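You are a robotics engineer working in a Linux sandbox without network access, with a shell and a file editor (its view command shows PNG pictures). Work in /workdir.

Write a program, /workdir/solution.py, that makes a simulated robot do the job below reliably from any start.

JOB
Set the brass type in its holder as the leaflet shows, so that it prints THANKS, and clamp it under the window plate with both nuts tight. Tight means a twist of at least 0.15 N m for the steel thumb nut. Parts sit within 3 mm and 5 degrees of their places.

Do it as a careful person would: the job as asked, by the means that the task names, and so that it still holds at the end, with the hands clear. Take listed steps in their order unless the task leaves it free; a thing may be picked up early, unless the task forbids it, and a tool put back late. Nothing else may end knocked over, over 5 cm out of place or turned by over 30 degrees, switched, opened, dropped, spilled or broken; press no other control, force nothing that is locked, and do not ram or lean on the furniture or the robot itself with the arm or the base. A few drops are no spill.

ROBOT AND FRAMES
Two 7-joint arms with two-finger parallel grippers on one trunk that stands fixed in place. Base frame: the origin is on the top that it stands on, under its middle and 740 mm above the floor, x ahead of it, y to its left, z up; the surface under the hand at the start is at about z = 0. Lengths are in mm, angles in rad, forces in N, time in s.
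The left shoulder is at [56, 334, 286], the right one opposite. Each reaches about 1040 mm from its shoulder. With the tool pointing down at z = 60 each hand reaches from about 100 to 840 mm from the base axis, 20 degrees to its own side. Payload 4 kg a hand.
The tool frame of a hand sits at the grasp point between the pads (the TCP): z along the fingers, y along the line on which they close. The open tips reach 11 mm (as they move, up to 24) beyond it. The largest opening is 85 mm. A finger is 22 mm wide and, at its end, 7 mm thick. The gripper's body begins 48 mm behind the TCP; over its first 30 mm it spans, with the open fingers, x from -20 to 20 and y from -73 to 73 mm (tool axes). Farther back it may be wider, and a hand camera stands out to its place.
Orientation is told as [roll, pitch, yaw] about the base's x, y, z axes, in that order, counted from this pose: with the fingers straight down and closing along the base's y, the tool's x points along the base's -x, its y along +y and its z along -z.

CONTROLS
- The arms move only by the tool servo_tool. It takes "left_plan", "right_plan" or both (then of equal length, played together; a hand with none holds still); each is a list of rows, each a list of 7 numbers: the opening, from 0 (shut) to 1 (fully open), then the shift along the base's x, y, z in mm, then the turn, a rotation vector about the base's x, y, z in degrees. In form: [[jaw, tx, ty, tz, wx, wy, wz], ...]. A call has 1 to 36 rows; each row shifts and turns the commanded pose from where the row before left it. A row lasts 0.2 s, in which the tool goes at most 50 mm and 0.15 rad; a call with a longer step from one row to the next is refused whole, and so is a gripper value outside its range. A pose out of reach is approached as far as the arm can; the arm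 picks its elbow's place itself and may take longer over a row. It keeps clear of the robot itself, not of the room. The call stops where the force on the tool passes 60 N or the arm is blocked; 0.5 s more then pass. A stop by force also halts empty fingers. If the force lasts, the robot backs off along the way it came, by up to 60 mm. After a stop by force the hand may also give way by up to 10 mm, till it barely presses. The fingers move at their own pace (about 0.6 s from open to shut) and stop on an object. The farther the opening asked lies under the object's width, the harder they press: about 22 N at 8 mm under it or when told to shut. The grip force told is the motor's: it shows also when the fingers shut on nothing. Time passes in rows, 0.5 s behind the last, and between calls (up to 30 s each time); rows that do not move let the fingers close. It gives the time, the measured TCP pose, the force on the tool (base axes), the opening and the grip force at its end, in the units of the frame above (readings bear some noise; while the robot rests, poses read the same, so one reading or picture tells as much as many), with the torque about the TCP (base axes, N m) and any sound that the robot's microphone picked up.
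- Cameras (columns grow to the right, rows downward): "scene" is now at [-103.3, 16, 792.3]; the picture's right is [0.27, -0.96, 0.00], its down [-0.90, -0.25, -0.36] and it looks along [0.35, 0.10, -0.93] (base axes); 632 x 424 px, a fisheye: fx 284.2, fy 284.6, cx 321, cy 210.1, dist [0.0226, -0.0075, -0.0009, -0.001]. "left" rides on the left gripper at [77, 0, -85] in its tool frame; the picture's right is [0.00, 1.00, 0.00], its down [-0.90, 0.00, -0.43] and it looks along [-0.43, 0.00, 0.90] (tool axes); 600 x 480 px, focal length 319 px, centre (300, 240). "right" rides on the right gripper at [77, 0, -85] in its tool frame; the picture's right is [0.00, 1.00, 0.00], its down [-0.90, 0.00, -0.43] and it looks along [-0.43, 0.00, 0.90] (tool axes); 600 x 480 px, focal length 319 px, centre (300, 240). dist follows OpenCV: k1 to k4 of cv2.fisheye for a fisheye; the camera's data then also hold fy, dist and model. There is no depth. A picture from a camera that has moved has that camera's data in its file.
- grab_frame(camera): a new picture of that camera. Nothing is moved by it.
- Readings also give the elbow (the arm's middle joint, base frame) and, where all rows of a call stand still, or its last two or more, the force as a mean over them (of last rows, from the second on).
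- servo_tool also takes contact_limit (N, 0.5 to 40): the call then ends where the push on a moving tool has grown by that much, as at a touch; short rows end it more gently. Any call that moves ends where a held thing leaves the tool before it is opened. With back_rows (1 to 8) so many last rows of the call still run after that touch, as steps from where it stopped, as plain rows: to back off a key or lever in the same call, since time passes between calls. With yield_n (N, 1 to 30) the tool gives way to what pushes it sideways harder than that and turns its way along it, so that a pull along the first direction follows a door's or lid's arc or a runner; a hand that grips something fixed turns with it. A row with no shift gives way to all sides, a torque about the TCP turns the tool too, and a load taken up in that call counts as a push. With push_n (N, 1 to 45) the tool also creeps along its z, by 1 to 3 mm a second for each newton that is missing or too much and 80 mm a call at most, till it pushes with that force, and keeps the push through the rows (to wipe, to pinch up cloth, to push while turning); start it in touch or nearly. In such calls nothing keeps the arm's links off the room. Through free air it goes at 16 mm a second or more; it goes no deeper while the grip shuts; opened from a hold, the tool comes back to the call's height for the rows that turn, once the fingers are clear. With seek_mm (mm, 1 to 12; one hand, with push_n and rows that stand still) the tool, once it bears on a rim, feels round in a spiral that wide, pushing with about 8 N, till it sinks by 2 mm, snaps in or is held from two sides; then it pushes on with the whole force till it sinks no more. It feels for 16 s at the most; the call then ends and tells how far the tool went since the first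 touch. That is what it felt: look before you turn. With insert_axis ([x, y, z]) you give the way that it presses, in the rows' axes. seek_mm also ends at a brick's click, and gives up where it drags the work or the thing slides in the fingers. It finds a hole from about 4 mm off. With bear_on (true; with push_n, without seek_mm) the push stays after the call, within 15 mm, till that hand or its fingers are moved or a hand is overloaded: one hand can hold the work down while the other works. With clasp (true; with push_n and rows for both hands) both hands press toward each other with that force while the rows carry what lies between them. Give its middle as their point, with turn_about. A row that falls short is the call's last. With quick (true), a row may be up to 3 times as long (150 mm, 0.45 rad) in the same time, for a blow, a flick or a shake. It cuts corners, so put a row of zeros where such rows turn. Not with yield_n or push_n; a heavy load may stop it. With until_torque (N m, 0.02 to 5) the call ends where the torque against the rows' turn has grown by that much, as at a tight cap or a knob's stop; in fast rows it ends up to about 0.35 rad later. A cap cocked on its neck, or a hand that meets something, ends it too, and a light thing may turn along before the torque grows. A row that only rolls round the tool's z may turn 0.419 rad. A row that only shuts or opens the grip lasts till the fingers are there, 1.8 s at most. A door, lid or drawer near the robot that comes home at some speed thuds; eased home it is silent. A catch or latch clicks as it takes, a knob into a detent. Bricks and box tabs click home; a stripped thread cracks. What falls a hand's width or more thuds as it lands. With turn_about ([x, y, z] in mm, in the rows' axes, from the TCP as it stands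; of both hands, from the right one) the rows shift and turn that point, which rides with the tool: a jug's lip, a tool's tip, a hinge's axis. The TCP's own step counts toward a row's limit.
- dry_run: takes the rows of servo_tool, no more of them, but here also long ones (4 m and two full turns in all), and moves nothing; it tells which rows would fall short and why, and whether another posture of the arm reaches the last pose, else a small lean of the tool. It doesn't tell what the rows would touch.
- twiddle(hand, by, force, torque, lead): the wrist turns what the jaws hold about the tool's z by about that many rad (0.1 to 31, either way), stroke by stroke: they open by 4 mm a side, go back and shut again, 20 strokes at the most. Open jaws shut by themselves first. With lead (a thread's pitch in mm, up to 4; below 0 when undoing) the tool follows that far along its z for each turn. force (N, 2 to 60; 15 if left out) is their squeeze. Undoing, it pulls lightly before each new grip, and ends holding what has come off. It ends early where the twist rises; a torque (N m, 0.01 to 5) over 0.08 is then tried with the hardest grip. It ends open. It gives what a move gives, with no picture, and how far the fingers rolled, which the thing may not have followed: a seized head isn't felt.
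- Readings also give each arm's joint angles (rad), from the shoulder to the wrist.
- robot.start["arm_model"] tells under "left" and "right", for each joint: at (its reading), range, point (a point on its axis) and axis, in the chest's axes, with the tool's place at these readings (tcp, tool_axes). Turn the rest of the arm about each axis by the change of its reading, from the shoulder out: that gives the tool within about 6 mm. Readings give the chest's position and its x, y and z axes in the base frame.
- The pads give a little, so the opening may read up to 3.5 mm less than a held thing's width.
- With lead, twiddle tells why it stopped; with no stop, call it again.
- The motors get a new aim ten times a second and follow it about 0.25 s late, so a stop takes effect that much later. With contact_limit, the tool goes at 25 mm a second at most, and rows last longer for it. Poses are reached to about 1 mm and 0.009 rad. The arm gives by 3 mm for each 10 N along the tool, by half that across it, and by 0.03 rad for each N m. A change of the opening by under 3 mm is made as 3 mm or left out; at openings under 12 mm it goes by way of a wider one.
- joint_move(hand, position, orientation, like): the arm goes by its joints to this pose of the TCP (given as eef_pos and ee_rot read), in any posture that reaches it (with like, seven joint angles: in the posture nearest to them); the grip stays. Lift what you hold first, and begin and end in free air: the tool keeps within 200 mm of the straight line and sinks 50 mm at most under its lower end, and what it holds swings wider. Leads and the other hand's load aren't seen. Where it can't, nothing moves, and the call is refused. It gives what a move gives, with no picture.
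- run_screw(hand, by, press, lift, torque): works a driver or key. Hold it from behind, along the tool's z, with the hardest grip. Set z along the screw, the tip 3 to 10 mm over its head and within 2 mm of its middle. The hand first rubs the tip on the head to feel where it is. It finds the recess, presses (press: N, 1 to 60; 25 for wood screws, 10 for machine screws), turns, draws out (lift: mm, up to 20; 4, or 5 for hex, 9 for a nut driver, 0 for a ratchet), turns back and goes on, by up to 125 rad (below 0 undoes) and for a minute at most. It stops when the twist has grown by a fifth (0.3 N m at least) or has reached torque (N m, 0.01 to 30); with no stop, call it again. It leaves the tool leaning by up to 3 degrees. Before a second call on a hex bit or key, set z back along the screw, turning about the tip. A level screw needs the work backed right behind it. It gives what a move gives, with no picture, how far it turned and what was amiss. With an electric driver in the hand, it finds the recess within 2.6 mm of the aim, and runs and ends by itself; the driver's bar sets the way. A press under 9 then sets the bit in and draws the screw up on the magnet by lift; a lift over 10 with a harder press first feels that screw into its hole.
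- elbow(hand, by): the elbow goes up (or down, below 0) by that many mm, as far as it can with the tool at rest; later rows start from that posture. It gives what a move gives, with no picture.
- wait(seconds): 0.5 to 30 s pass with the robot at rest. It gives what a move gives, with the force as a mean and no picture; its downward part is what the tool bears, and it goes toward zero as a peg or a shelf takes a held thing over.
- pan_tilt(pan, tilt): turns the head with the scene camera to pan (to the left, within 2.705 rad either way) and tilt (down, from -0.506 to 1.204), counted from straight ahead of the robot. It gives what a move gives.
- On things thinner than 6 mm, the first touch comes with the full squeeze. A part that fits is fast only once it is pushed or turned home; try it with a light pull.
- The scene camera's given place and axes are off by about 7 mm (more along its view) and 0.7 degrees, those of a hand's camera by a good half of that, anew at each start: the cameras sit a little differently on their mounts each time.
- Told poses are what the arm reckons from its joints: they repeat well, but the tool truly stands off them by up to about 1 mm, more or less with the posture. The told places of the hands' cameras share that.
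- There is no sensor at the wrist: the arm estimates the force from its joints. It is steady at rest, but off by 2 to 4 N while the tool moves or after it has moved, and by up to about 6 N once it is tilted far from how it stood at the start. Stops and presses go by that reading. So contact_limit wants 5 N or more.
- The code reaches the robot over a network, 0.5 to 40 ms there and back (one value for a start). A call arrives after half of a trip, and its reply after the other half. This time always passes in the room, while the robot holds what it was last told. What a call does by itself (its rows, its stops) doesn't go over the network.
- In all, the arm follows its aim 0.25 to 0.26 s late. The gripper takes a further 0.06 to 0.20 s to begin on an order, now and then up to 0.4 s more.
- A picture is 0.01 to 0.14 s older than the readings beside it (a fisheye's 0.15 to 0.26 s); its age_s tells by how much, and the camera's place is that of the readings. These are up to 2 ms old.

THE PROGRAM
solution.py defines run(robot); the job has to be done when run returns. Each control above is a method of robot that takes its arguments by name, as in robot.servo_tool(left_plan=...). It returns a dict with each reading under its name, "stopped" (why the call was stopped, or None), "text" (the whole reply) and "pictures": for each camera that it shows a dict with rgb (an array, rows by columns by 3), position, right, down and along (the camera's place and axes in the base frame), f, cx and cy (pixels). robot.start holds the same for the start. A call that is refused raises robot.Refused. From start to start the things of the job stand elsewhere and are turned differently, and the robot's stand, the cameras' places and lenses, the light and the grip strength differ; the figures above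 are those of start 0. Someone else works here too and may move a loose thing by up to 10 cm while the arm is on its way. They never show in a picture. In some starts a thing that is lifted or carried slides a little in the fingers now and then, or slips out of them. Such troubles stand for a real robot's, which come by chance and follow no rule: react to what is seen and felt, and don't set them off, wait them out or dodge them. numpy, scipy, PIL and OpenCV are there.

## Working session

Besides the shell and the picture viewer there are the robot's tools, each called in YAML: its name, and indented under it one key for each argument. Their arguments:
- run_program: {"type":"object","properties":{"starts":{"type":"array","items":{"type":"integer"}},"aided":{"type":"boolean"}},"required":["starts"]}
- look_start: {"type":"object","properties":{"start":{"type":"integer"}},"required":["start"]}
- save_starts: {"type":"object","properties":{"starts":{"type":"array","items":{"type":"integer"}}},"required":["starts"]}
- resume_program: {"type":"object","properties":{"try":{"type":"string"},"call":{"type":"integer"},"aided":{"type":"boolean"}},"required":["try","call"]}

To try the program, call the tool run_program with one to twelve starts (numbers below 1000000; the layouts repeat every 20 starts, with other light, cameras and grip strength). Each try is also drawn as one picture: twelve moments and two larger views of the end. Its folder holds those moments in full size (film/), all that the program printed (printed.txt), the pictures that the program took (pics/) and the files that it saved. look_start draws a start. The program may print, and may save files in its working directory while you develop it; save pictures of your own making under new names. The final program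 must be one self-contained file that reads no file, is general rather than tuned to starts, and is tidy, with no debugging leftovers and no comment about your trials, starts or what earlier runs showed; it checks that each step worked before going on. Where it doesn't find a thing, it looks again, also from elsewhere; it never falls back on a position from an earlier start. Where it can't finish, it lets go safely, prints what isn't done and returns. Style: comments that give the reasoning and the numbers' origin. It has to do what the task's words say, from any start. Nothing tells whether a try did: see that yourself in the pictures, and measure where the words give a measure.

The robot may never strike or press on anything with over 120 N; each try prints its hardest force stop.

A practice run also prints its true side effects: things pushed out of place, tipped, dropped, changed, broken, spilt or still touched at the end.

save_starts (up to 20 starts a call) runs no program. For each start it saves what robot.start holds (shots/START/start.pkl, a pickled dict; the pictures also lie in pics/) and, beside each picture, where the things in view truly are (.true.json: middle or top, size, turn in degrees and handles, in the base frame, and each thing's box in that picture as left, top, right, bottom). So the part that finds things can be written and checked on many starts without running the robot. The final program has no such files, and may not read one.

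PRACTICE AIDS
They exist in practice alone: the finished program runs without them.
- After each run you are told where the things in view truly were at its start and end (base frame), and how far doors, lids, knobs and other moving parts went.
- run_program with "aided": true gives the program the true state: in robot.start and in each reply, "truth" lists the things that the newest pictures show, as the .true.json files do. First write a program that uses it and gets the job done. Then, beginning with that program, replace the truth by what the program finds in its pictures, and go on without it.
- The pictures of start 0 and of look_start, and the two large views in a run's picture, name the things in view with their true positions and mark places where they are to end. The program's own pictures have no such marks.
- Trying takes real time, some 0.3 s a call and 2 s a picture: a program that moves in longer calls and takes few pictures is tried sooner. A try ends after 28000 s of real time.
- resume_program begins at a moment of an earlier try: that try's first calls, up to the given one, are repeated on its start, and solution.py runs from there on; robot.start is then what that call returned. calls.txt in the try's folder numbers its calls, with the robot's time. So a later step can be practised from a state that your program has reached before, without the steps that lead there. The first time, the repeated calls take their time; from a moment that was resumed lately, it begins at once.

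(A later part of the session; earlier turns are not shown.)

```bash
cd /workdir && cat dev/p6_*.py
```

```text
# ---------------------------------------------------------------- the hands

OPEN = 85.0
CAMERA = np.array([77.0, 0.0, -85.0])  # in the tool's axes
TOUCH = 6.0  # N; the force reading wanders by up to 4 N in a move
TWIST = 0.2  # N m, a third more than is asked for
APPROACH = 45.0  # the straight run in to a grip: from there the camera sees the part just above the fingertips


def upright(x, y, z, yaw):
    return shift(x, y, z) @ turn(z=yaw) @ DOWN


def robot_body(arms):
    """The head's mast with its round foot and bracket, and the arms' own columns, as the hand cameras show them."""
    mast = [Shape([box(0, 0, (-48, 0))], radius=48), Shape([box((-45, 62), 70, (0, 105)), MAST])]
    return ([Thing("mast", np.eye(4), shape) for shape in mast]
            + [Thing("arm", shift(*arm.points[0, :2]), Shape([box(0, 0, (0, 290))], radius=48)) for arm in arms])


@functools.cache
def hand_skin(opening):
    """Points all over the fingers, the camera and the wrist, in the tool's axes; closest together at the tips."""
    fingers = [skin(solid, spacing) for solid, spacing in zip(finger_boxes(opening), (2.5, 4, 8) * 2)]
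    housings = [skin(box((-60, 98), 32, (-125, -75)), 10), skin(box(60, 84, (-90, -46)), 10)]
    wrist = [48 * spokes(20) + (0, 0, z) for z in range(-340, -80, 16)]
    return np.concatenate(fingers + housings + wrist)


class Hand:
    """One arm with its gripper and camera. It asks the bench what to keep clear of, and to get the other arm away."""

    def __init__(self, robot, name, bench):
        self.robot, self.name = robot, name
        self.obstacles, self.make_way = bench.obstacles, functools.partial(bench.make_way_for, self)
        self.side = 1 if name == "left" else -1
        chest = pose_of(robot.start["chest position"], robot.start["chest axes"])
        self.arm = Arm(robot.start["arm_model"][name], chest)
        self.camera = Camera(robot.start["pictures"][name], self.told_pose(robot.start))
        self.opening = OPEN  # as asked for
        self.load = None  # the thing that it holds
        self.hold = None  # and its pose in the tool's axes
        self.note(robot.start)

    def told_pose(self, reply):
        pose = shift(*reply[f"{self.name}_eef_pos"])
        pose[:3, :3] = Rotation.from_euler("xyz", reply[f"{self.name}_ee_rot"]).as_matrix()
        return pose @ DOWN

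    def note(self, reply):
        """Takes in a reply's readings. Raises Trouble if the fingers have closed up on their load."""
        self.pose = self.aim = self.camera.bias @ self.told_pose(reply)
        self.angles = np.array(reply[f"{self.name}_joint angles"])
        self.width = reply[f"{self.name}_width"]
        if self.load:
            self.load.pose = self.pose @ self.hold
            if self.width < 12:  # the thinnest part, held at all, is 16 mm across
                lost, self.load = self.load, None
                raise Trouble(f"the {lost.name} has slipped out of the fingers", lost)
        return reply.get("stopped")

    def look(self):
        return View(self.robot.grab_frame(camera=self.name)["pictures"][self.name], self.camera, self.pose, self.width)

    def servo(self, steps, **options):
        rows = [[self.opening / OPEN, *map(float, step)] for step in steps]
        return self.note(self.robot.servo_tool(**{f"{self.name}_plan": rows}, **options))

    def set_jaws(self, opening):
        if opening != self.opening:
            self.opening = opening
            self.servo([np.zeros(6)])

    def step_to(self, target):
        return np.r_[(target - self.aim)[:3, 3], rotation_vector(target @ inverse(self.aim))]

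    def glide(self, target, pace=20.0, feel=False):
        """A short, straight move of pace mm a row. With feel it ends at a touch; returns whether it did."""
        step = self.step_to(target)
        count = int(np.clip(np.ceil(max(np.linalg.norm(step[:3]) / pace, np.linalg.norm(step[3:]) / 6)), 1, 36))
        stopped = self.servo([step / count] * count, **({"contact_limit": TOUCH} if feel else {}))
        if stopped and not feel:
            raise Trouble(f"the {self.name} hand was stopped: {stopped}")
        if not stopped:
            miss = offset(target, self.pose)
            if abs(miss).max() > 3:
                raise Trouble(f"the {self.name} hand has fallen short")
            # Rows count from the last aim. The arm lands about 0.3 mm off that, partly by sag and partly by
            # chance, so half of the miss is made up for in the next move.
            self.aim = moved(target, miss / 2)
        return bool(stopped)

    def has_room(self, pose, opening, margin, but=None):
        """Whether the hand and its load keep the margin from everything else at this pose."""
        points = hand_skin(round(opening))
        if self.load:
            points = np.concatenate([points, carry(self.hold, self.load.shape.skin)])
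        points = carry(pose, points)
        return not any(body.touches(points, margin) for body in self.obstacles() if body not in (self.load, but))

    def reaches(self, *poses):
        return all(self.arm.posture(pose) is not None for pose in poses)

    def spares_robot(self, pose):
        """Whether the robot itself finds the arm clear of its mast and its other arm at this pose."""
        row = [self.opening / OPEN, *map(float, self.step_to(pose))]
        return "no clear posture" not in self.robot.dry_run(**{f"{self.name}_plan": [row]})["text"]

    def route_is_clear(self, stops):
        """Whether there is room on the way through these poses, with all joints turning in step."""
        angles = self.angles
        for stop in stops:
            goal = self.arm.posture(stop)
            if goal is None:
                return False
            count = int(np.degrees(abs(goal - angles) @ (1, 1, 1, 1, 0.5, 0.5, 0.2)) / 2) + 2  # about 10 mm apart
            for between in np.linspace(angles, goal, count)[1:]:
                pose = self.arm.forward(between)[0]
                leeway = min(np.linalg.norm((pose - end)[:3, 3]) for end in (self.pose, stops[-1]))
                if not self.has_room(pose, self.width, min(8, leeway / 5 - 1)):  # the two ends may be tight
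                    return False
                if pose[2, 3] < min(self.pose[2, 3], stops[-1][2, 3], 100) - 10:  # no dip: things may have been moved
                    return False
            angles = goal
        return True

    def find_way(self, target):
        """A long move on the lowest clear route, where a slip does least harm. Returns whether it got there."""
        def hub(pose):
            return upright(310, np.clip(pose[1, 3], -220, 220), max(pose[2, 3], 170), heading(pose @ DOWN))

        start = self.pose
        routes = [[]] + [[shift(z=lift) @ start, shift(z=lift) @ target] for lift in (25, 60, 120)]
        routes += [[hub(target)], [hub(start)], [hub(start), hub(target)],
                   [shift(z=60) @ start, hub(start), hub(target), shift(z=60) @ target]]
        clear = (route + [target] for route in routes if self.route_is_clear(route + [target]))
        return any(all(map(self.swing, route)) for route in itertools.islice(clear, 3))

    def travel(self, target):
        if not self.find_way(target):
            raise Trouble(f"the {self.name} hand has no clear way")

    def swing(self, pose):
        """One move by joints, so that the elbow stays up. Returns False if the robot refuses it."""
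        told = inverse(self.camera.bias) @ pose @ DOWN
        try:
            reply = self.robot.joint_move(hand=self.name, position=told[:3, 3].tolist(),
                                          orientation=Rotation.from_matrix(told[:3, :3]).as_euler("xyz").tolist(),
                                          like=self.arm.posture(pose).tolist())
        except self.robot.Refused:
            return False
        if self.note(reply):
            raise Trouble(f"the {self.name} hand was stopped: {reply['stopped']}")
        return True

    def viewpoint(self, point, bearing, slant, yaw, distance):
        """The pose from which the camera looks at a point from this bearing, slanting off the vertical.

        The point lies 10 degrees off the tool's z, which is half way between the picture's top and the fingers.
        """
        toward = -(turn(z=bearing) @ turn(y=slant))[:3, 2]
        pose = turn(z=yaw) @ DOWN
        axis = np.cross((pose @ turn(y=-10))[:3, 2], toward)
        pose = turn(*unit(axis) * np.degrees(np.arcsin(np.linalg.norm(axis)))) @ pose
        return shift(*(point - distance * toward - carry(pose, CAMERA))) @ pose

    def effort(self, pose):
        """The widest turn of a joint on the way to a pose, in rad; endless if it is out of reach."""
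        angles = self.arm.posture(pose)
        return np.inf if angles is None else abs(angles - self.angles).max()

    def look_at(self, point, bearing, slant, distance, yaws=range(0, 360, 40)):
        """A view of a point from about this side, or None."""
        others, above = [body for body in self.obstacles() if body is not self.load], point + np.array([[0, 0, 45]])
        for angle, aside in itertools.product((slant, 0.6 * slant), (0, 30, -30, 60, -60)):
            poses = [self.viewpoint(point, bearing + aside, angle, yaw, distance) for yaw in yaws]
            if any(body.hides(carry(poses[0], CAMERA), above)[0] for body in others):
                continue
            for pose in sorted(poses, key=self.effort):
                if self.has_room(pose, self.width, 12) and self.reaches(pose):
                    self.make_way()
                    if self.spares_robot(pose):
                        if self.find_way(pose):
                            return self.look()
                        break
        return None

    def park(self):
        """High up on its own side, where the other arm passes under it."""
        pose = upright(330, 400 * self.side, 500, 60 * self.side)
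        if np.linalg.norm((pose - self.pose)[:3, 3]) > 10:
            self.travel(pose)

    def run_in(self, thing, tool):
        self.glide(tool @ shift(z=-25))
        if self.glide(tool, pace=4, feel=True) and np.linalg.norm((tool - self.pose)[:3, 3]) > 3:
            raise Trouble(f"the fingers have met something on the way to the {thing.name}", thing)

    def take(self, thing, tool, width):
        """Runs in to the tool's pose and shuts the fingers on a thing of this width."""
        self.run_in(thing, tool)
        self.set_jaws(0)
        if abs(self.width - width) > 4:  # the pads give by up to 3.5 mm
            raise Trouble(f"the fingers have not got the {thing.name}", thing)
        hold = inverse(self.pose) @ thing.pose
        self.load, self.hold = thing, shift(y=-hold[1, 3]) @ hold  # the fingers centre it

    def lift(self):
        self.glide(shift(z=APPROACH) @ self.pose)

    def release(self):
        """Opens the fingers by 5 mm a side and draws them back."""
        self.load = None
        self.set_jaws(min(OPEN, max(self.width, NUT_WIDTH) + 10))
        self.glide(self.pose @ shift(z=-APPROACH))

    def put_down(self, place):
        """Lowers the load till it rests at about this pose, and lets go. The hand stays upright on its way there."""
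        tool = place @ inverse(self.hold)
        above = shift(z=APPROACH) @ tool
        for pose in (self.pose, above):
            if tilt(pose @ DOWN) > 10:
                self.travel(upright(*pose[:3, 3] + (0, 0, 15), heading(pose @ DOWN)))
        self.travel(above)
        self.glide(shift(z=12) @ tool, pace=5, feel=True) or self.glide(shift(z=-5) @ tool, pace=1.5, feel=True)
        self.release()

    def screw(self, turns):
        """Runs a nut down with a light grip, which slips harmlessly once it sits. A call lasts for about 2.5 turns."""
        self.load, left = None, 2 * np.pi * turns
        for _ in range(4):
            reply = self.robot.twiddle(hand=self.name, by=min(left, 31), lead=PITCH, torque=TWIST)
            left -= reply["fingers rolled"]
            if self.note(reply) or left < 0.5:
                break
        self.opening = self.width

    def wrench(self):
        """Short strokes with the hardest grip. Returns whether the nut has stood against the twist.

        The torque reading wanders by 0.15 N m, so that has to happen three times in a row, and each such stroke goes
        on for 12 degrees: the pads then slip, at about 0.3 N m. Longer strokes would drag the holder about.
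        """
        start, opening, stands = self.pose, self.opening, 0
        stroke = [(0, 0, 0, 0, 0, -2)]
        for _ in range(15):
            self.set_jaws(0)
            gripped = abs(self.width - NUT_WIDTH) < 4
            stands = stands + 1 if self.servo(15 * stroke, until_torque=TWIST) and gripped else 0
            if stands:
                self.servo(6 * stroke)
            self.set_jaws(opening)
            if stands == 3:
                return True
            self.glide(start)
        return False


# ---------------------------------------------------------------- grips

Grip = collections.namedtuple("Grip", "tool width cost")  # the tool's pose in the part's axes
STEEPEST = 62.0  # a hand that leans more than this brings its wrist down to the table


def grip_at(site, width, depth, pitch=0, aside=0):
    """Closing along the site's y, with the tips depth beyond it. Deep grips on the pads' middles hold best."""
    tool = site @ turn(y=pitch) @ DOWN @ shift(aside, 0, depth - finger_reach(width))
    return Grip(tool, width, abs(aside) - 4 * depth)


def fitting_grips(thing):
    """The grips with which a part can go into its place."""
    if thing.name == "nut":  # on the tool's axis, the tips 2 mm above its underside
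        return [grip_at(turn(z=spin), NUT_WIDTH, 3) for spin in range(0, 360, 15)]
    if thing.name == "plate":  # across the middle, the tips 3 mm below it unless it lies flat on something
        return [grip_at(shift(x) @ turn(z=spin), PLATE_WIDTH, depth)
                for depth in (8, 3.3) for x in (0, 12, -12) for spin in (0, 180)]
    # The tips stay 2.5 mm above the foot, and the 22 mm wide fingers 2 mm behind the face that meets the row.
    site = shift(TYPES[thing.name][0] / 2 - 13, 0, FOOT_HEIGHT + 2.5 - TYPE_HEIGHT / 2)
    return [grip_at(site @ turn(z=spin), BODY_WIDTH, 0) for spin in (0, 180)]


def all_grips(thing):
    """The grips for just moving a part: a nut across any diameter; a type across its body, foot or thickness."""
    if thing.name == "nut":
        sites, depths = [(turn(z=spin), NUT_WIDTH) for spin in range(0, 360, 15)], (3, 1, -1)
    else:
        thickness, depths = np.ptp(thing.shape.solids[0][:, 0]), (5, 2, -1)
        sites = [(shift(z=z) @ turn(z=spin + flip), width) for flip in (0, 180) for z, spin, width in (
            (FOOT_HEIGHT / 2, 0, BODY_WIDTH), ((FOOT_HEIGHT - TYPE_HEIGHT) / 2, 0, FOOT_WIDTH), (0, 90, thickness))]
    return [grip_at(site, width, depth, pitch, aside) for site, width in sites for pitch in range(-180, 180, 15)
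            if tilt(thing.pose @ site @ turn(y=pitch)) < STEEPEST for depth in depths for aside in (0, 7, -7)]


def opening_for(hand, thing, grip):
    """How wide to open for a grip: 6 mm a side, or 3 in a tight spot. None if the hand cannot get at it."""
    tool = thing.pose @ grip.tool
    if hand.has_room(tool, grip.width, 0.8, but=thing) and hand.reaches(tool, tool @ shift(z=-APPROACH)):
        for opening in (grip.width + 12, grip.width + 6):
            if all(hand.has_room(tool @ shift(z=-back), opening, 1.5) for back in (0, 10, 25, APPROACH)):
                return opening
    return None
```

```bash
cd /workdir && cat dev/p7_*.py
```

```text
# ---------------------------------------------------------------- keeping track of what is where

# x, y, z and yaw of the left hand for its wide views; the right hand's are mirrored. The second set is for a search.
STATIONS = ((260, 150, 280, 0), (260, 230, 300, 90), (260, 30, 300, 90), (270, 100, 280, 180))
MORE_STATIONS = ((330, 380, 300, 60), (380, 150, 300, 90), (230, 20, 260, 150), (240, 160, 240, 30))
TURNS_ALIKE = ("H", "N", "S", "plate")  # the same after half a turn
MET = 0.55  # the share of its edges that a thing has to meet; a true fit makes 0.8 or more, a false one about 0.3


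class Bench:
    """Both hands, and what their cameras have shown of the things on the table."""

    def __init__(self, robot):
        self.hands = [Hand(robot, name, self) for name in ("left", "right")]  # the one at work comes first
        table = Shape([box(4000, 4000, (-100, 0))] + [box(4000, (y, 2 * y), 4000) for y in (-590, 590)])
        self.room = [Thing("table", np.eye(4), table)] + robot_body([hand.arm for hand in self.hands])
        self.board = self.leaflet = self.blocks = self.holder = self.plate = None
        self.parts = []  # types and nuts

    def things(self):
        return [thing for thing in (self.holder, self.plate, *self.parts) if thing]

    def obstacles(self):
        return self.room + [thing for thing in (self.board, self.leaflet, self.blocks) if thing] + self.things()

    def named(self, *names):
        return [part for part in self.parts if part.name in names]

    def make_way_for(self, hand):
        self.hands.sort(key=lambda other: other is not hand)
        self.hands[1].park()

    def look_at(self, point, bearing, slant, distance):
        """A view by the hand at work or, if that cannot get there, by the other one."""
        for hand in list(self.hands):
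            view = hand.look_at(point, bearing, slant, distance)
            if view:
                return view
        return None

    def look_round(self, point, slant=20, distance=190):
        """Views from three sides, or from two where there is little room; all by one hand, as they then agree best."""
        for hand in list(self.hands):
            views = list(filter(None, [hand.look_at(point, bearing, slant, distance) for bearing in (30, 150, 270)]))
            if len(views) > 1:
                return views
        return []

    def survey(self, stations):
        views = []
        for hand in list(self.hands):
            hand.make_way()
            hand.set_jaws(OPEN)
            for x, y, z, yaw in stations:
                pose = shift(x, hand.side * y, z) @ turn(z=hand.side * yaw) @ turn(y=12) @ DOWN
                if hand.has_room(pose, OPEN, 12) and hand.reaches(pose):
                    hand.travel(pose)
                    views.append(hand.look())
        return Survey(views, self.room[1:])

    def set_up(self):
        """Finds the large things, and by them how each camera sits on its mount."""
        survey = self.survey(STATIONS)
        survey.balance()
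        self.board = survey.rectangle("board", (0, 0), 0.1, BOARD_TOP)
        self.leaflet = survey.leaflet(self.board)
        self.holder = survey.rectangle("holder", STEEL, 0.07, HOLDER_TOP)
        self.plate = survey.rectangle("plate", TEAL, 0.25, PLATE_REST)
        shared = None
        for hand in list(self.hands):
            self.calibrate(hand, [view for view in survey.views if view.camera is hand.camera])
            shared = shared or (*self.holder.position[:2], HOLDER_TOP)
            error = shift(*(shared - self.holder.position))  # each arm is off by about 1 mm in its own way
            hand.camera.bias, hand.pose = error @ hand.camera.bias, error @ hand.pose
            self.holder.pose, self.plate.pose = error @ self.holder.pose, error @ self.plate.pose
        fit([self.board], survey.views, (5, 5, 0.5, 0.1, 0.1, 2), (10, 6, 4, 2))
        self.board.pose = levelled(self.board.pose, BOARD_TOP)
        self.leaflet = survey.leaflet(self.board)
        self.turn_holder_by_mark()
        self.blocks = Thing("blocks", levelled(self.plate.pose, PLATE_REST))
        return survey

    def calibrate(self, hand, views):
        """With the hand turned three ways over two things, a fault of the mount shifts each view differently."""
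        between = 0.7 * self.holder.position + 0.3 * self.plate.position
        for yaw, side, slant in ((180, 0, 8), (180, 180, 32), (90, 180, 12), (0, 180, 32), (0, 0, 8)):
            views.append(hand.look_at(between, hand.side * yaw + side, slant, 220, [hand.side * yaw]))
        hand.camera.mount = np.eye(4)
        met = fit([self.holder, self.plate], list(filter(None, views)), (4, 4, 1, 0.3, 0.3, 2),
                  (10, 10, 6, 4, 3, 2, 2), calibrate=True)
        if min(met) < MET:
            raise Trouble("the holder and the plate have not been found")

    def turn_holder_by_mark(self):
        """The leaflet shows the holder with its red mark in front; that side becomes its -y."""
        redness = {}
        for spin in (0, 180):
            pose = self.holder.pose @ turn(z=spin)
            mark = carry(pose, [(x, -23, z) for x in range(-24, 25, 4) for z in (-6, -8.5, -11)])
            view = self.look_at(mark.mean(0), heading(pose) - 90, 35, 200)
            if view:
                red, blue = sample(view.tint(), view.project(mark)[None])[0].T
                redness[spin] = np.percentile(red + np.minimum(blue, 0), 75)  # brass is reddish too, but lacks blue
        if max(redness.values(), default=0) < 0.3:
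            raise Trouble("the holder's red mark has not been seen")
        self.holder.pose = self.holder.pose @ turn(z=max(redness, key=redness.get))

    def is_over_holder(self, thing):
        return np.all(abs(offset(self.holder.pose, thing.pose)[:2]) < self.holder.shape.corners.max(0)[:2])

    def assembly(self):
        """The holder and all that rests on it."""
        return [thing for thing in self.things() if self.is_over_holder(thing) and thing is not self.hands[0].load]

    def move_holder(self, pose):
        change = pose @ inverse(self.holder.pose)
        for thing in self.assembly():
            thing.pose = change @ thing.pose

    def track_holder(self, views):
        """Follows the holder by its edges; under the plate, also by the parts on it. Raises Trouble if it is gone."""
        members = [self.holder]
        if self.is_over_holder(self.plate):
            members = [thing for thing in self.assembly() if thing.name != "nut"]
        levelling = levelled(self.holder.pose, HOLDER_TOP) @ inverse(self.holder.pose)
        seen = [Thing(thing.name, levelling @ thing.pose) for thing in members]
        others = seen + [thing for thing in self.things() if thing not in members]
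        if fit(seen[:1], views, (3, 3, 0.5, 0.3, 0.3, 2), (10, 6, 4, 3, 2, 2), others, seen[1:])[0] < MET:
            raise Trouble("the holder is not where it was")
        self.move_holder(seen[0].pose)

    def align(self, thing):
        """Takes a part that is the same after half a turn the way round that the holder lies."""
        if thing.name in TURNS_ALIKE and thing.pose[:3, 0] @ self.holder.pose[:3, 0] < 0:
            thing.pose = thing.pose @ turn(z=180)

    def find_again(self, thing, tint, tolerance, heights, survey):
        """The holder's or the plate's pose: where it was or where the survey shows it, at any of these heights."""
        for guess in (thing, survey.rectangle(thing.name, tint, tolerance, heights[0])):
            views = self.look_round(guess.position, distance=230)
            trials = [Thing(thing.name, levelled(guess.pose, z)) for z in heights]
            others = [other for other in self.things() if other is not thing]
            met = [fit([trial], views, (6, 6, 4, 3, 3, 3), (12, 10, 6, 4, 3, 2, 2), others)[0] for trial in trials]
            if views and max(met) > MET:
                return trials[np.argmax(met)].pose
        raise Trouble(f"the {thing.name} has not been found")

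    def examine(self, name, spot):
        """Looks for a type or a nut at a spot, if need be again from lower down, and notes it."""
        for slant in (20, 35):
            views = self.look_round(spot, slant)
            thing = recognise(name, spot, views, self.things()) if views else None
            if thing:
                break
        else:
            return None
        for floor in (0, BOARD_TOP):
            standing = floor - thing.shape.corners[:, 2].min()
            if tilt(thing.pose) < 3 and abs(thing.position[2] - standing) < 3:
                thing.pose = levelled(thing.pose, standing)
        self.align(thing)
        self.parts = [part for part in self.parts if np.linalg.norm(part.position - thing.position) > 9
                      and not (part.name == thing.name and part.name in TYPES)] + [thing]
        return thing

    def find_parts(self, survey):
        """Has a close look at all brass that is not yet known, and at likely spots while a nut is missing."""
        self.parts = [part for part in self.parts if part.name != "lump"]
        room = self.room + [self.leaflet]
        for spot in sorted(survey.brass_spots(self.parts, room), key=lambda spot: self.hands[0].side * spot[1]):
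            if all(part.distance(spot) > 2 for part in self.parts) and not self.examine("type", spot):
                self.parts.append(Thing("lump", shift(*spot)))
        covers = [Thing(thing.name, thing.pose, Shape([box(*np.ptp(thing.shape.corners, axis=0)[:2], 60)]))
                  for thing in (self.plate, self.holder)]  # the window and the pocket are not bare ground
        for spot in survey.steel_spots(self.board, room + covers + [self.blocks] + self.parts)[:6]:
            if len(self.named("nut")) < 2:
                self.examine("nut", spot)

    def is_complete(self):
        return len(self.named("nut")) >= 2 and len(self.named(*WORD, "type")) >= len(WORD)

    def take_stock(self, stray=None):
        """Brings the picture of the table up to date. A stray part is first looked for where it was last seen."""
        if stray in self.parts:
            self.parts.remove(stray)
            below = np.r_[stray.position[:2], 35 if self.is_over_holder(stray) else 16]
            if self.examine("nut" if stray.name == "nut" else "type", below) and self.is_complete():
                return
        if self.blocks:
            survey = self.survey(STATIONS)
            self.plate.pose = self.find_again(self.plate, TEAL, 0.25, (PLATE_REST, 13, 33, 45), survey)
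            if not self.is_over_holder(self.plate):
                before = self.holder.pose
                self.move_holder(self.find_again(self.holder, STEEL, 0.07, (HOLDER_TOP,), survey))
                if before[:3, 0] @ self.holder.pose[:3, 0] < 0:
                    self.move_holder(self.holder.pose @ turn(z=180))
        else:
            survey = self.set_up()
        self.align(self.plate)
        self.find_parts(survey)
        if not self.is_complete():
            self.find_parts(self.survey(MORE_STATIONS))

    def confirm(self, thing, views):
        """Fits a thing where it is believed to be. Raises Trouble if it is not there."""
        spread = (3, 3, 0.3, 0.3, 0.3, 5) if tilt(thing.pose) < 3 else (1, 1, 1, 2, 2, 2)
        seen = Thing(thing.name, thing.pose)
        met = fit([seen], views, spread, (8, 6, 4, 3, 2, 2), [other for other in self.things() if other is not thing])
        if met[0] < MET:
            raise Trouble(f"the {thing.name} is not where it was", thing)
        thing.pose = seen.pose
```

```bash
cd /workdir && cat dev/p8_*.py
```

```text
# ---------------------------------------------------------------- the job

PLAY = 0.3  # left between two types; the pocket is 4 mm longer than the word, and the rest is kept for the last one
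DITHER = ((0, 0), (0, 0), (0, 0.5), (0, -0.5), (0.6, 0), (-0.6, 0), (0, 1), (0, -1))  # for a part that has not gone in
RESTS = (turn(), turn(y=90), turn(y=-90))  # a type stands, or lies on one of its flat sides
ATTEMPTS = 10  # at any one step


def seat(name, side=0):
    """A part's place in the holder's axes. Mirrored type reads from right to left, so T goes to the +x end."""
    if name == "plate":
        return shift(z=PLATE_THICKNESS)
    if name == "nut":
        return shift(side * STUD_X, 0, PLATE_THICKNESS + NUT_HEIGHT / 2)
    widths = [PLAY + TYPES[letter][0] for letter in WORD[:WORD.index(name) + 1]]
    return shift(POCKET_LENGTH / 2 - sum(widths) + TYPES[name][0] / 2, 0, TYPE_HEIGHT / 2 - POCKET_DEPTH)


class Job(Bench):
    """The steps of the leaflet. Which one is due is told from where the things are, so it can go on after a mishap."""

    def __init__(self, robot):
        super().__init__(robot)
        self.tight = []  # the nuts that have taken the full twist

    def is_seated(self, thing):
        """Inside the 3 mm and 5 degrees that are allowed, with a margin for the measurement."""
        miss = abs(offset(self.holder.pose @ seat(thing.name), thing.pose))
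        return np.all(miss < (2.3, 1.5, 1.5, 3.5, 3.5, 3.5))

    def nut_on(self, side):
        """The nut that is on this stud, at least by its first millimetre, or None."""
        for nut in self.named("nut"):
            miss = offset(self.holder.pose @ seat("nut", side), nut.pose)
            if np.linalg.norm(miss[:2]) < 2 and miss[2] < STUD_HEIGHT - PLATE_THICKNESS - 1 and tilt(nut.pose) < 10:
                return nut
        return None

    def steps_left(self):
        """What is still to do, in the leaflet's order: a description, and what does it."""
        steps = [(f"set the {letter}", functools.partial(self.set_type, letter)) for letter in WORD
                 if not any(map(self.is_seated, self.named(letter)))]
        if not self.plate or not self.is_seated(self.plate):
            steps.append(("lay the plate on", self.lay_plate))
        ends = (("first", 1), ("second", -1))
        steps += [(f"put the {name} nut on", functools.partial(self.start_nut, side)) for name, side in ends
                  if not self.nut_on(side)]
        return steps + [(f"tighten the {name} nut", functools.partial(self.tighten, side)) for name, side in ends
                        if self.nut_on(side) not in self.tight]

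    # -------- fetching

    def choose_grip(self, thing, grips, places):
        """A hand, a grip and an opening that get the thing to one of these places, and that place; or None."""
        for hand, grip in itertools.product(list(self.hands), grips):
            opening = opening_for(hand, thing, grip)
            for place in places(hand, grip.tool) if opening else ():
                tools = [pose @ grip.tool for pose in (thing.pose, place)]
                if hand.reaches(tools[1], shift(z=APPROACH) @ tools[1]):
                    hand.make_way()
                    if all(map(hand.spares_robot, tools)):
                        return hand, grip, opening, place
                    break
        return None

    def pick_up(self, thing, hand, grip, opening):
        """The last look is from right above the grip, as the thing may have been moved while the arm was on its way."""
        hand.set_jaws(opening)
        hand.travel(thing.pose @ grip.tool @ shift(z=-APPROACH))
        self.confirm(thing, [hand.look()])
        hand.take(thing, thing.pose @ grip.tool, grip.width)

    def fetch(self, thing, place, facing):
        """Takes a part up so that it can go into its place and returns the hand, or else lays it out better.

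        If it can, it chooses the grip with which the camera will stand out along the holder's x to this side.
        """
        if tilt(thing.pose) < (25 if thing is self.plate else 3):
            grips = sorted(fitting_grips(thing), key=lambda grip: grip.cost - facing * grip.tool[0, 0])
            choice = self.choose_grip(thing, grips, lambda hand, tool: [self.holder.pose @ place])
            if choice:
                hand = choice[0]
                self.pick_up(thing, *choice[:3])
                self.refit_load(hand, hand.look())
                hand.lift()
                return hand
        self.lay_out(thing)
        return None

    def free_spots(self, thing):
        """Places in the middle of the board where both hands work well, the roomiest first."""
        spots = level(np.mgrid[200:400:20, -200:201:20].reshape(2, -1).T, BOARD_TOP + 10)
        spots = spots[self.board.distance(spots + (-25, 0, -10)) + self.board.distance(spots + (25, 0, -10)) < 1]
        room = np.min([other.distance(spots) for other in self.obstacles()[1:] if other not in (thing, self.board)], 0)
        return spots[np.argsort(np.linalg.norm(spots - thing.position, axis=1) / 20 - np.minimum(room, 60))][:6]

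    def resting_places(self, thing, attitudes, hand, tool):
        """Poses on free spots, in any of these attitudes, at which there is room for the tool (in the part's axes)."""
        for attitude in attitudes:
            if tilt(attitude @ tool @ DOWN) < STEEPEST:
                height = BOARD_TOP - carry(attitude, thing.shape.corners)[:, 2].min()
                for spot, yaw in itertools.product(self.free_spots(thing), (180, 90, -90, 0)):
                    place = shift(*spot[:2], height) @ turn(z=yaw) @ attitude
                    if hand.has_room(shift(z=1) @ place @ tool, 44, 0.5) and hand.reaches(place @ tool):
                        yield place

    def lay_out(self, thing):
        """Moves a type or nut that leans, lies or is hard to get at to a free spot, upright if one grip can do that."""
        if thing is self.plate:
            raise Trouble("there is no way to grip the plate", thing)
        grips = sorted(all_grips(thing), key=lambda grip: grip.cost + 0.3 * max(
            tilt(thing.pose @ grip.tool @ DOWN), tilt(grip.tool @ DOWN)))
        for attitudes in (RESTS[:1], RESTS[1:]):
            useful = [grip for grip in grips if min(tilt(one @ grip.tool @ DOWN) for one in attitudes) < STEEPEST]
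            choice = self.choose_grip(thing, useful, functools.partial(self.resting_places, thing, attitudes))
            if choice:
                hand, grip, opening, place = choice
                self.pick_up(thing, hand, grip, opening)
                hand.lift()
                hand.put_down(place)
                self.take_stock(thing)
                return
        raise Trouble(f"there is no way to grip the {thing.name}", thing)

    # -------- fitting

    def refit_load(self, hand, view):
        """Fits the load in the fingers, a type by its glyph. Returns how far it has moved there; endless if unseen."""
        load = hand.load
        seen = Thing(load.name, load.pose, GLYPHS.get(load.name))
        if load is self.plate:
            met = fit([seen], [view], (3, 3, 3, 0.3, 6, 0.3), (16, 12, 8, 6, 4, 3, 2, 2))[0]
        else:
            met = fit([seen], [view], (2, 2, 0.05, 0.1, 0.1, 0.3), (10, 8, 6, 4, 3, 2, 2))[0]
        if met < MET:
            return np.inf
        moved_by = gap(load.pose, seen.pose)
        load.pose, hand.hold = seen.pose, inverse(hand.pose) @ seen.pose
        return moved_by

    def sight_load(self, hand):
        """Fits the load in the fingers and the holder in one picture, so that the camera's own errors drop out.

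        One picture tells a small part's distance and lean only to about 1.5 mm and 2 degrees. So these are kept
        from the pick as long as it has not slid; if it has, it is gripped afresh.
        """
        view, load = hand.look(), hand.load
        slid = self.refit_load(hand, view)
        if slid > (10 if load is self.plate else 1.2) or tilt(hand.hold @ DOWN) > 10:
            raise Trouble(f"the {load.name} has slid in the fingers")
        self.track_holder([view])

    def lower_into(self, hand, place, rim, depth):
        """Lowers the load to a place in the holder's axes. It would meet a rim that far above it if it were off.

        It has gone in once it is depth below the rim. If not, it is lifted, sighted again and tried a little aside.
        """
        def tool(x, y, z):
            return self.holder.pose @ shift(x, y, z) @ place @ inverse(hand.hold)

        for x, y in DITHER:
            hand.glide(tool(x, y, rim + 3), pace=4, feel=True)
            self.sight_load(hand)
            hand.glide(tool(x, y, rim + 2), pace=2, feel=True)
            hand.glide(tool(x, y, -2.5), pace=1.2, feel=True)
            if offset(self.holder.pose @ place, hand.load.pose)[2] < rim - depth:
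                return
        raise Trouble(f"the {hand.load.name} does not go in")

    def set_type(self, letter):
        """A type goes in clear of the row, where it cannot land on its neighbour, and is then slid up to it."""
        if not self.named(letter):
            if not self.named("type"):
                raise Trouble(f"the {letter} has not been found")
            return self.lay_out(self.named("type")[0])
        row = self.named(*WORD[:WORD.index(letter)])
        thing, place = self.named(letter)[0], seat(letter)
        strays = [part for part in self.parts if self.is_over_holder(part) and part not in row + [thing]]
        if strays:  # the fingers are wider than a type, so only the row's last one can be set or taken
            return self.lay_out(min(strays, key=lambda part: offset(self.holder.pose, part.pose)[0]))
        hand = self.fetch(thing, place, 1 if place[0, 3] > 20 else -1)  # so that an end of the holder is in view
        if hand:
            free = place[0, 3] - TYPES[letter][0] / 2 + POCKET_LENGTH / 2
            entry = shift(-min(3, (free - PLAY) / 2)) @ place
            hand.travel(self.holder.pose @ shift(z=35) @ entry @ inverse(hand.hold))
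            self.sight_load(hand)
            self.lower_into(hand, entry, POCKET_DEPTH, 4)
            if letter != WORD[-1]:
                hand.glide(self.holder.pose @ shift(z=0.7) @ place @ inverse(hand.hold), pace=1, feel=True)
            self.let_go(hand, thing)

    def let_go(self, hand, thing):
        hand.release()
        view = hand.look()
        thing.pose = self.holder.pose @ levelled(inverse(self.holder.pose) @ thing.pose, seat(thing.name)[2, 3])
        self.track_holder([view])
        self.confirm(thing, [view])

    def inspect_row(self):
        """Checks each type's place and reads its glyph, which has to be the right one, the right way up."""
        views = self.look_round(self.holder.position, distance=200)
        self.track_holder(views)
        for letter in WORD:
            thing = self.named(letter)[0]
            self.confirm(thing, views)
            read, match = read_glyph(thing, views)
            self.align(read)
            if match < 0.7 or read.name != letter or not self.is_seated(read):
                raise Trouble(f"the {letter} is not set right", thing)

    def lay_plate(self):
        """The plate hides the holder, which is then followed by the glyphs in the window."""
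        if not self.is_over_holder(self.plate):
            self.inspect_row()
        hand = self.fetch(self.plate, seat("plate"), 1)
        hand.travel(self.holder.pose @ shift(z=35) @ inverse(hand.hold))
        self.sight_load(hand)
        self.lower_into(hand, seat("plate"), STUD_HEIGHT, 12)
        self.let_go(hand, self.plate)

    def start_nut(self, side):
        """A nut that is in line drops about 3.5 mm over the stud's tip before the thread takes it."""
        loose = [nut for nut in self.named("nut") if nut not in (self.nut_on(1), self.nut_on(-1))]
        if not loose:
            raise Trouble("a nut has not been found")
        top = shift(z=STUD_HEIGHT - PLATE_THICKNESS - 3.5) @ seat("nut", side)
        nut = min(loose, key=lambda nut: gap(nut.pose, self.holder.pose @ top))
        hand = self.fetch(nut, top, -side)
        if hand:
            hand.travel(self.holder.pose @ shift(z=22) @ top @ inverse(hand.hold))
            self.sight_load(hand)
            self.lower_into(hand, top, 3.5, 1.5)
            hand.screw(2)
            nut.pose = levelled(nut.pose, hand.pose[2, 3] - hand.hold[2, 3])
            hand.release()

    def slack(self, nut):
        """How far a nut stands above the plate; slanting views from all round tell that to about 0.3 mm."""
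        views = self.look_round(nut.position, slant=40, distance=150)
        self.track_holder(views)
        plate = Thing("plate", self.plate.pose)
        met = fit([nut, plate], views, (1, 1, 3, 0.3, 0.3, 0.3), (10, 8, 6, 4, 3, 2, 2), self.things())
        if min(met) < MET:
            raise Trouble("the nut is not on its stud", nut)
        return offset(plate.pose, nut.pose)[2] - NUT_HEIGHT / 2

    def tighten(self, side):
        """A nut is run down by a turn more than its slack, and wrenched only once it has been seen to sit."""
        nut = self.nut_on(side)
        slack = self.slack(nut)
        if nut is not self.nut_on(side):
            raise Trouble("the nut is not on its stud", nut)
        grips = sorted(fitting_grips(nut), key=lambda grip: self.hands[0].effort(nut.pose @ grip.tool))
        choice = self.choose_grip(nut, grips, lambda hand, tool: [nut.pose @ turn(z=-50)])  # room for a stroke
        if not choice:
            raise Trouble("there is no way to grip the nut", nut)
        hand, grip, opening, _ = choice
        hand.set_jaws(opening)
        hand.travel(nut.pose @ grip.tool @ shift(z=-APPROACH))
        hand.run_in(nut, nut.pose @ grip.tool)
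        if slack > 0.9:
            hand.screw(slack / PITCH + 1)
            nut.pose = shift(z=-slack) @ nut.pose
        elif hand.wrench():
            self.tight.append(nut)
        hand.release()

    # -------- the whole

    def get_clear(self):
        """Puts down what a hand still holds, and lifts the hand clear."""
        hand = self.hands[0]
        if hand.load:
            hand.glide(shift(z=20) @ hand.pose)
            places = self.resting_places(hand.load, RESTS, hand, inverse(hand.hold))
            place = self.blocks.pose if hand.load is self.plate else next(places, None)
            if place is None:  # it has turned so far that it cannot be stood up; it is let down as it is
                place = shift(*(self.free_spots(hand.load)[0] - hand.load.position)) @ hand.load.pose
            hand.put_down(place)
        elif hand.pose[2, 3] < 90:
            hand.release()

    def carry_out(self):
        """Takes the steps in turn. After any trouble it gets clear and has a fresh look."""
        tries, stray, fresh = collections.Counter(), None, False
        while max(tries.values(), default=0) < ATTEMPTS:
            step = "look round"
            try:
                if not fresh:
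                    self.get_clear()
                    self.take_stock(stray)
                    fresh = True
                if not self.steps_left():
                    return
                step, action = self.steps_left()[0]
                action()
            except Trouble as trouble:
                print(f"While trying to {step}: {trouble}.")
                stray, fresh = trouble.stray or self.hands[0].load or (None if fresh else stray), False
            tries[step] += 1

    def withdraw(self):
        for action in (self.get_clear, self.hands[0].park, self.hands[1].park):
            try:
                action()
            except Trouble as trouble:
                print(f"While withdrawing: {trouble}.")


def run(robot):
    job = Job(robot)
    job.carry_out()
    job.withdraw()
    undone = [step for step, _ in job.steps_left()]
    print("Not done: " + ", ".join(undone) if undone else "Done: THANKS is set and clamped.")
```

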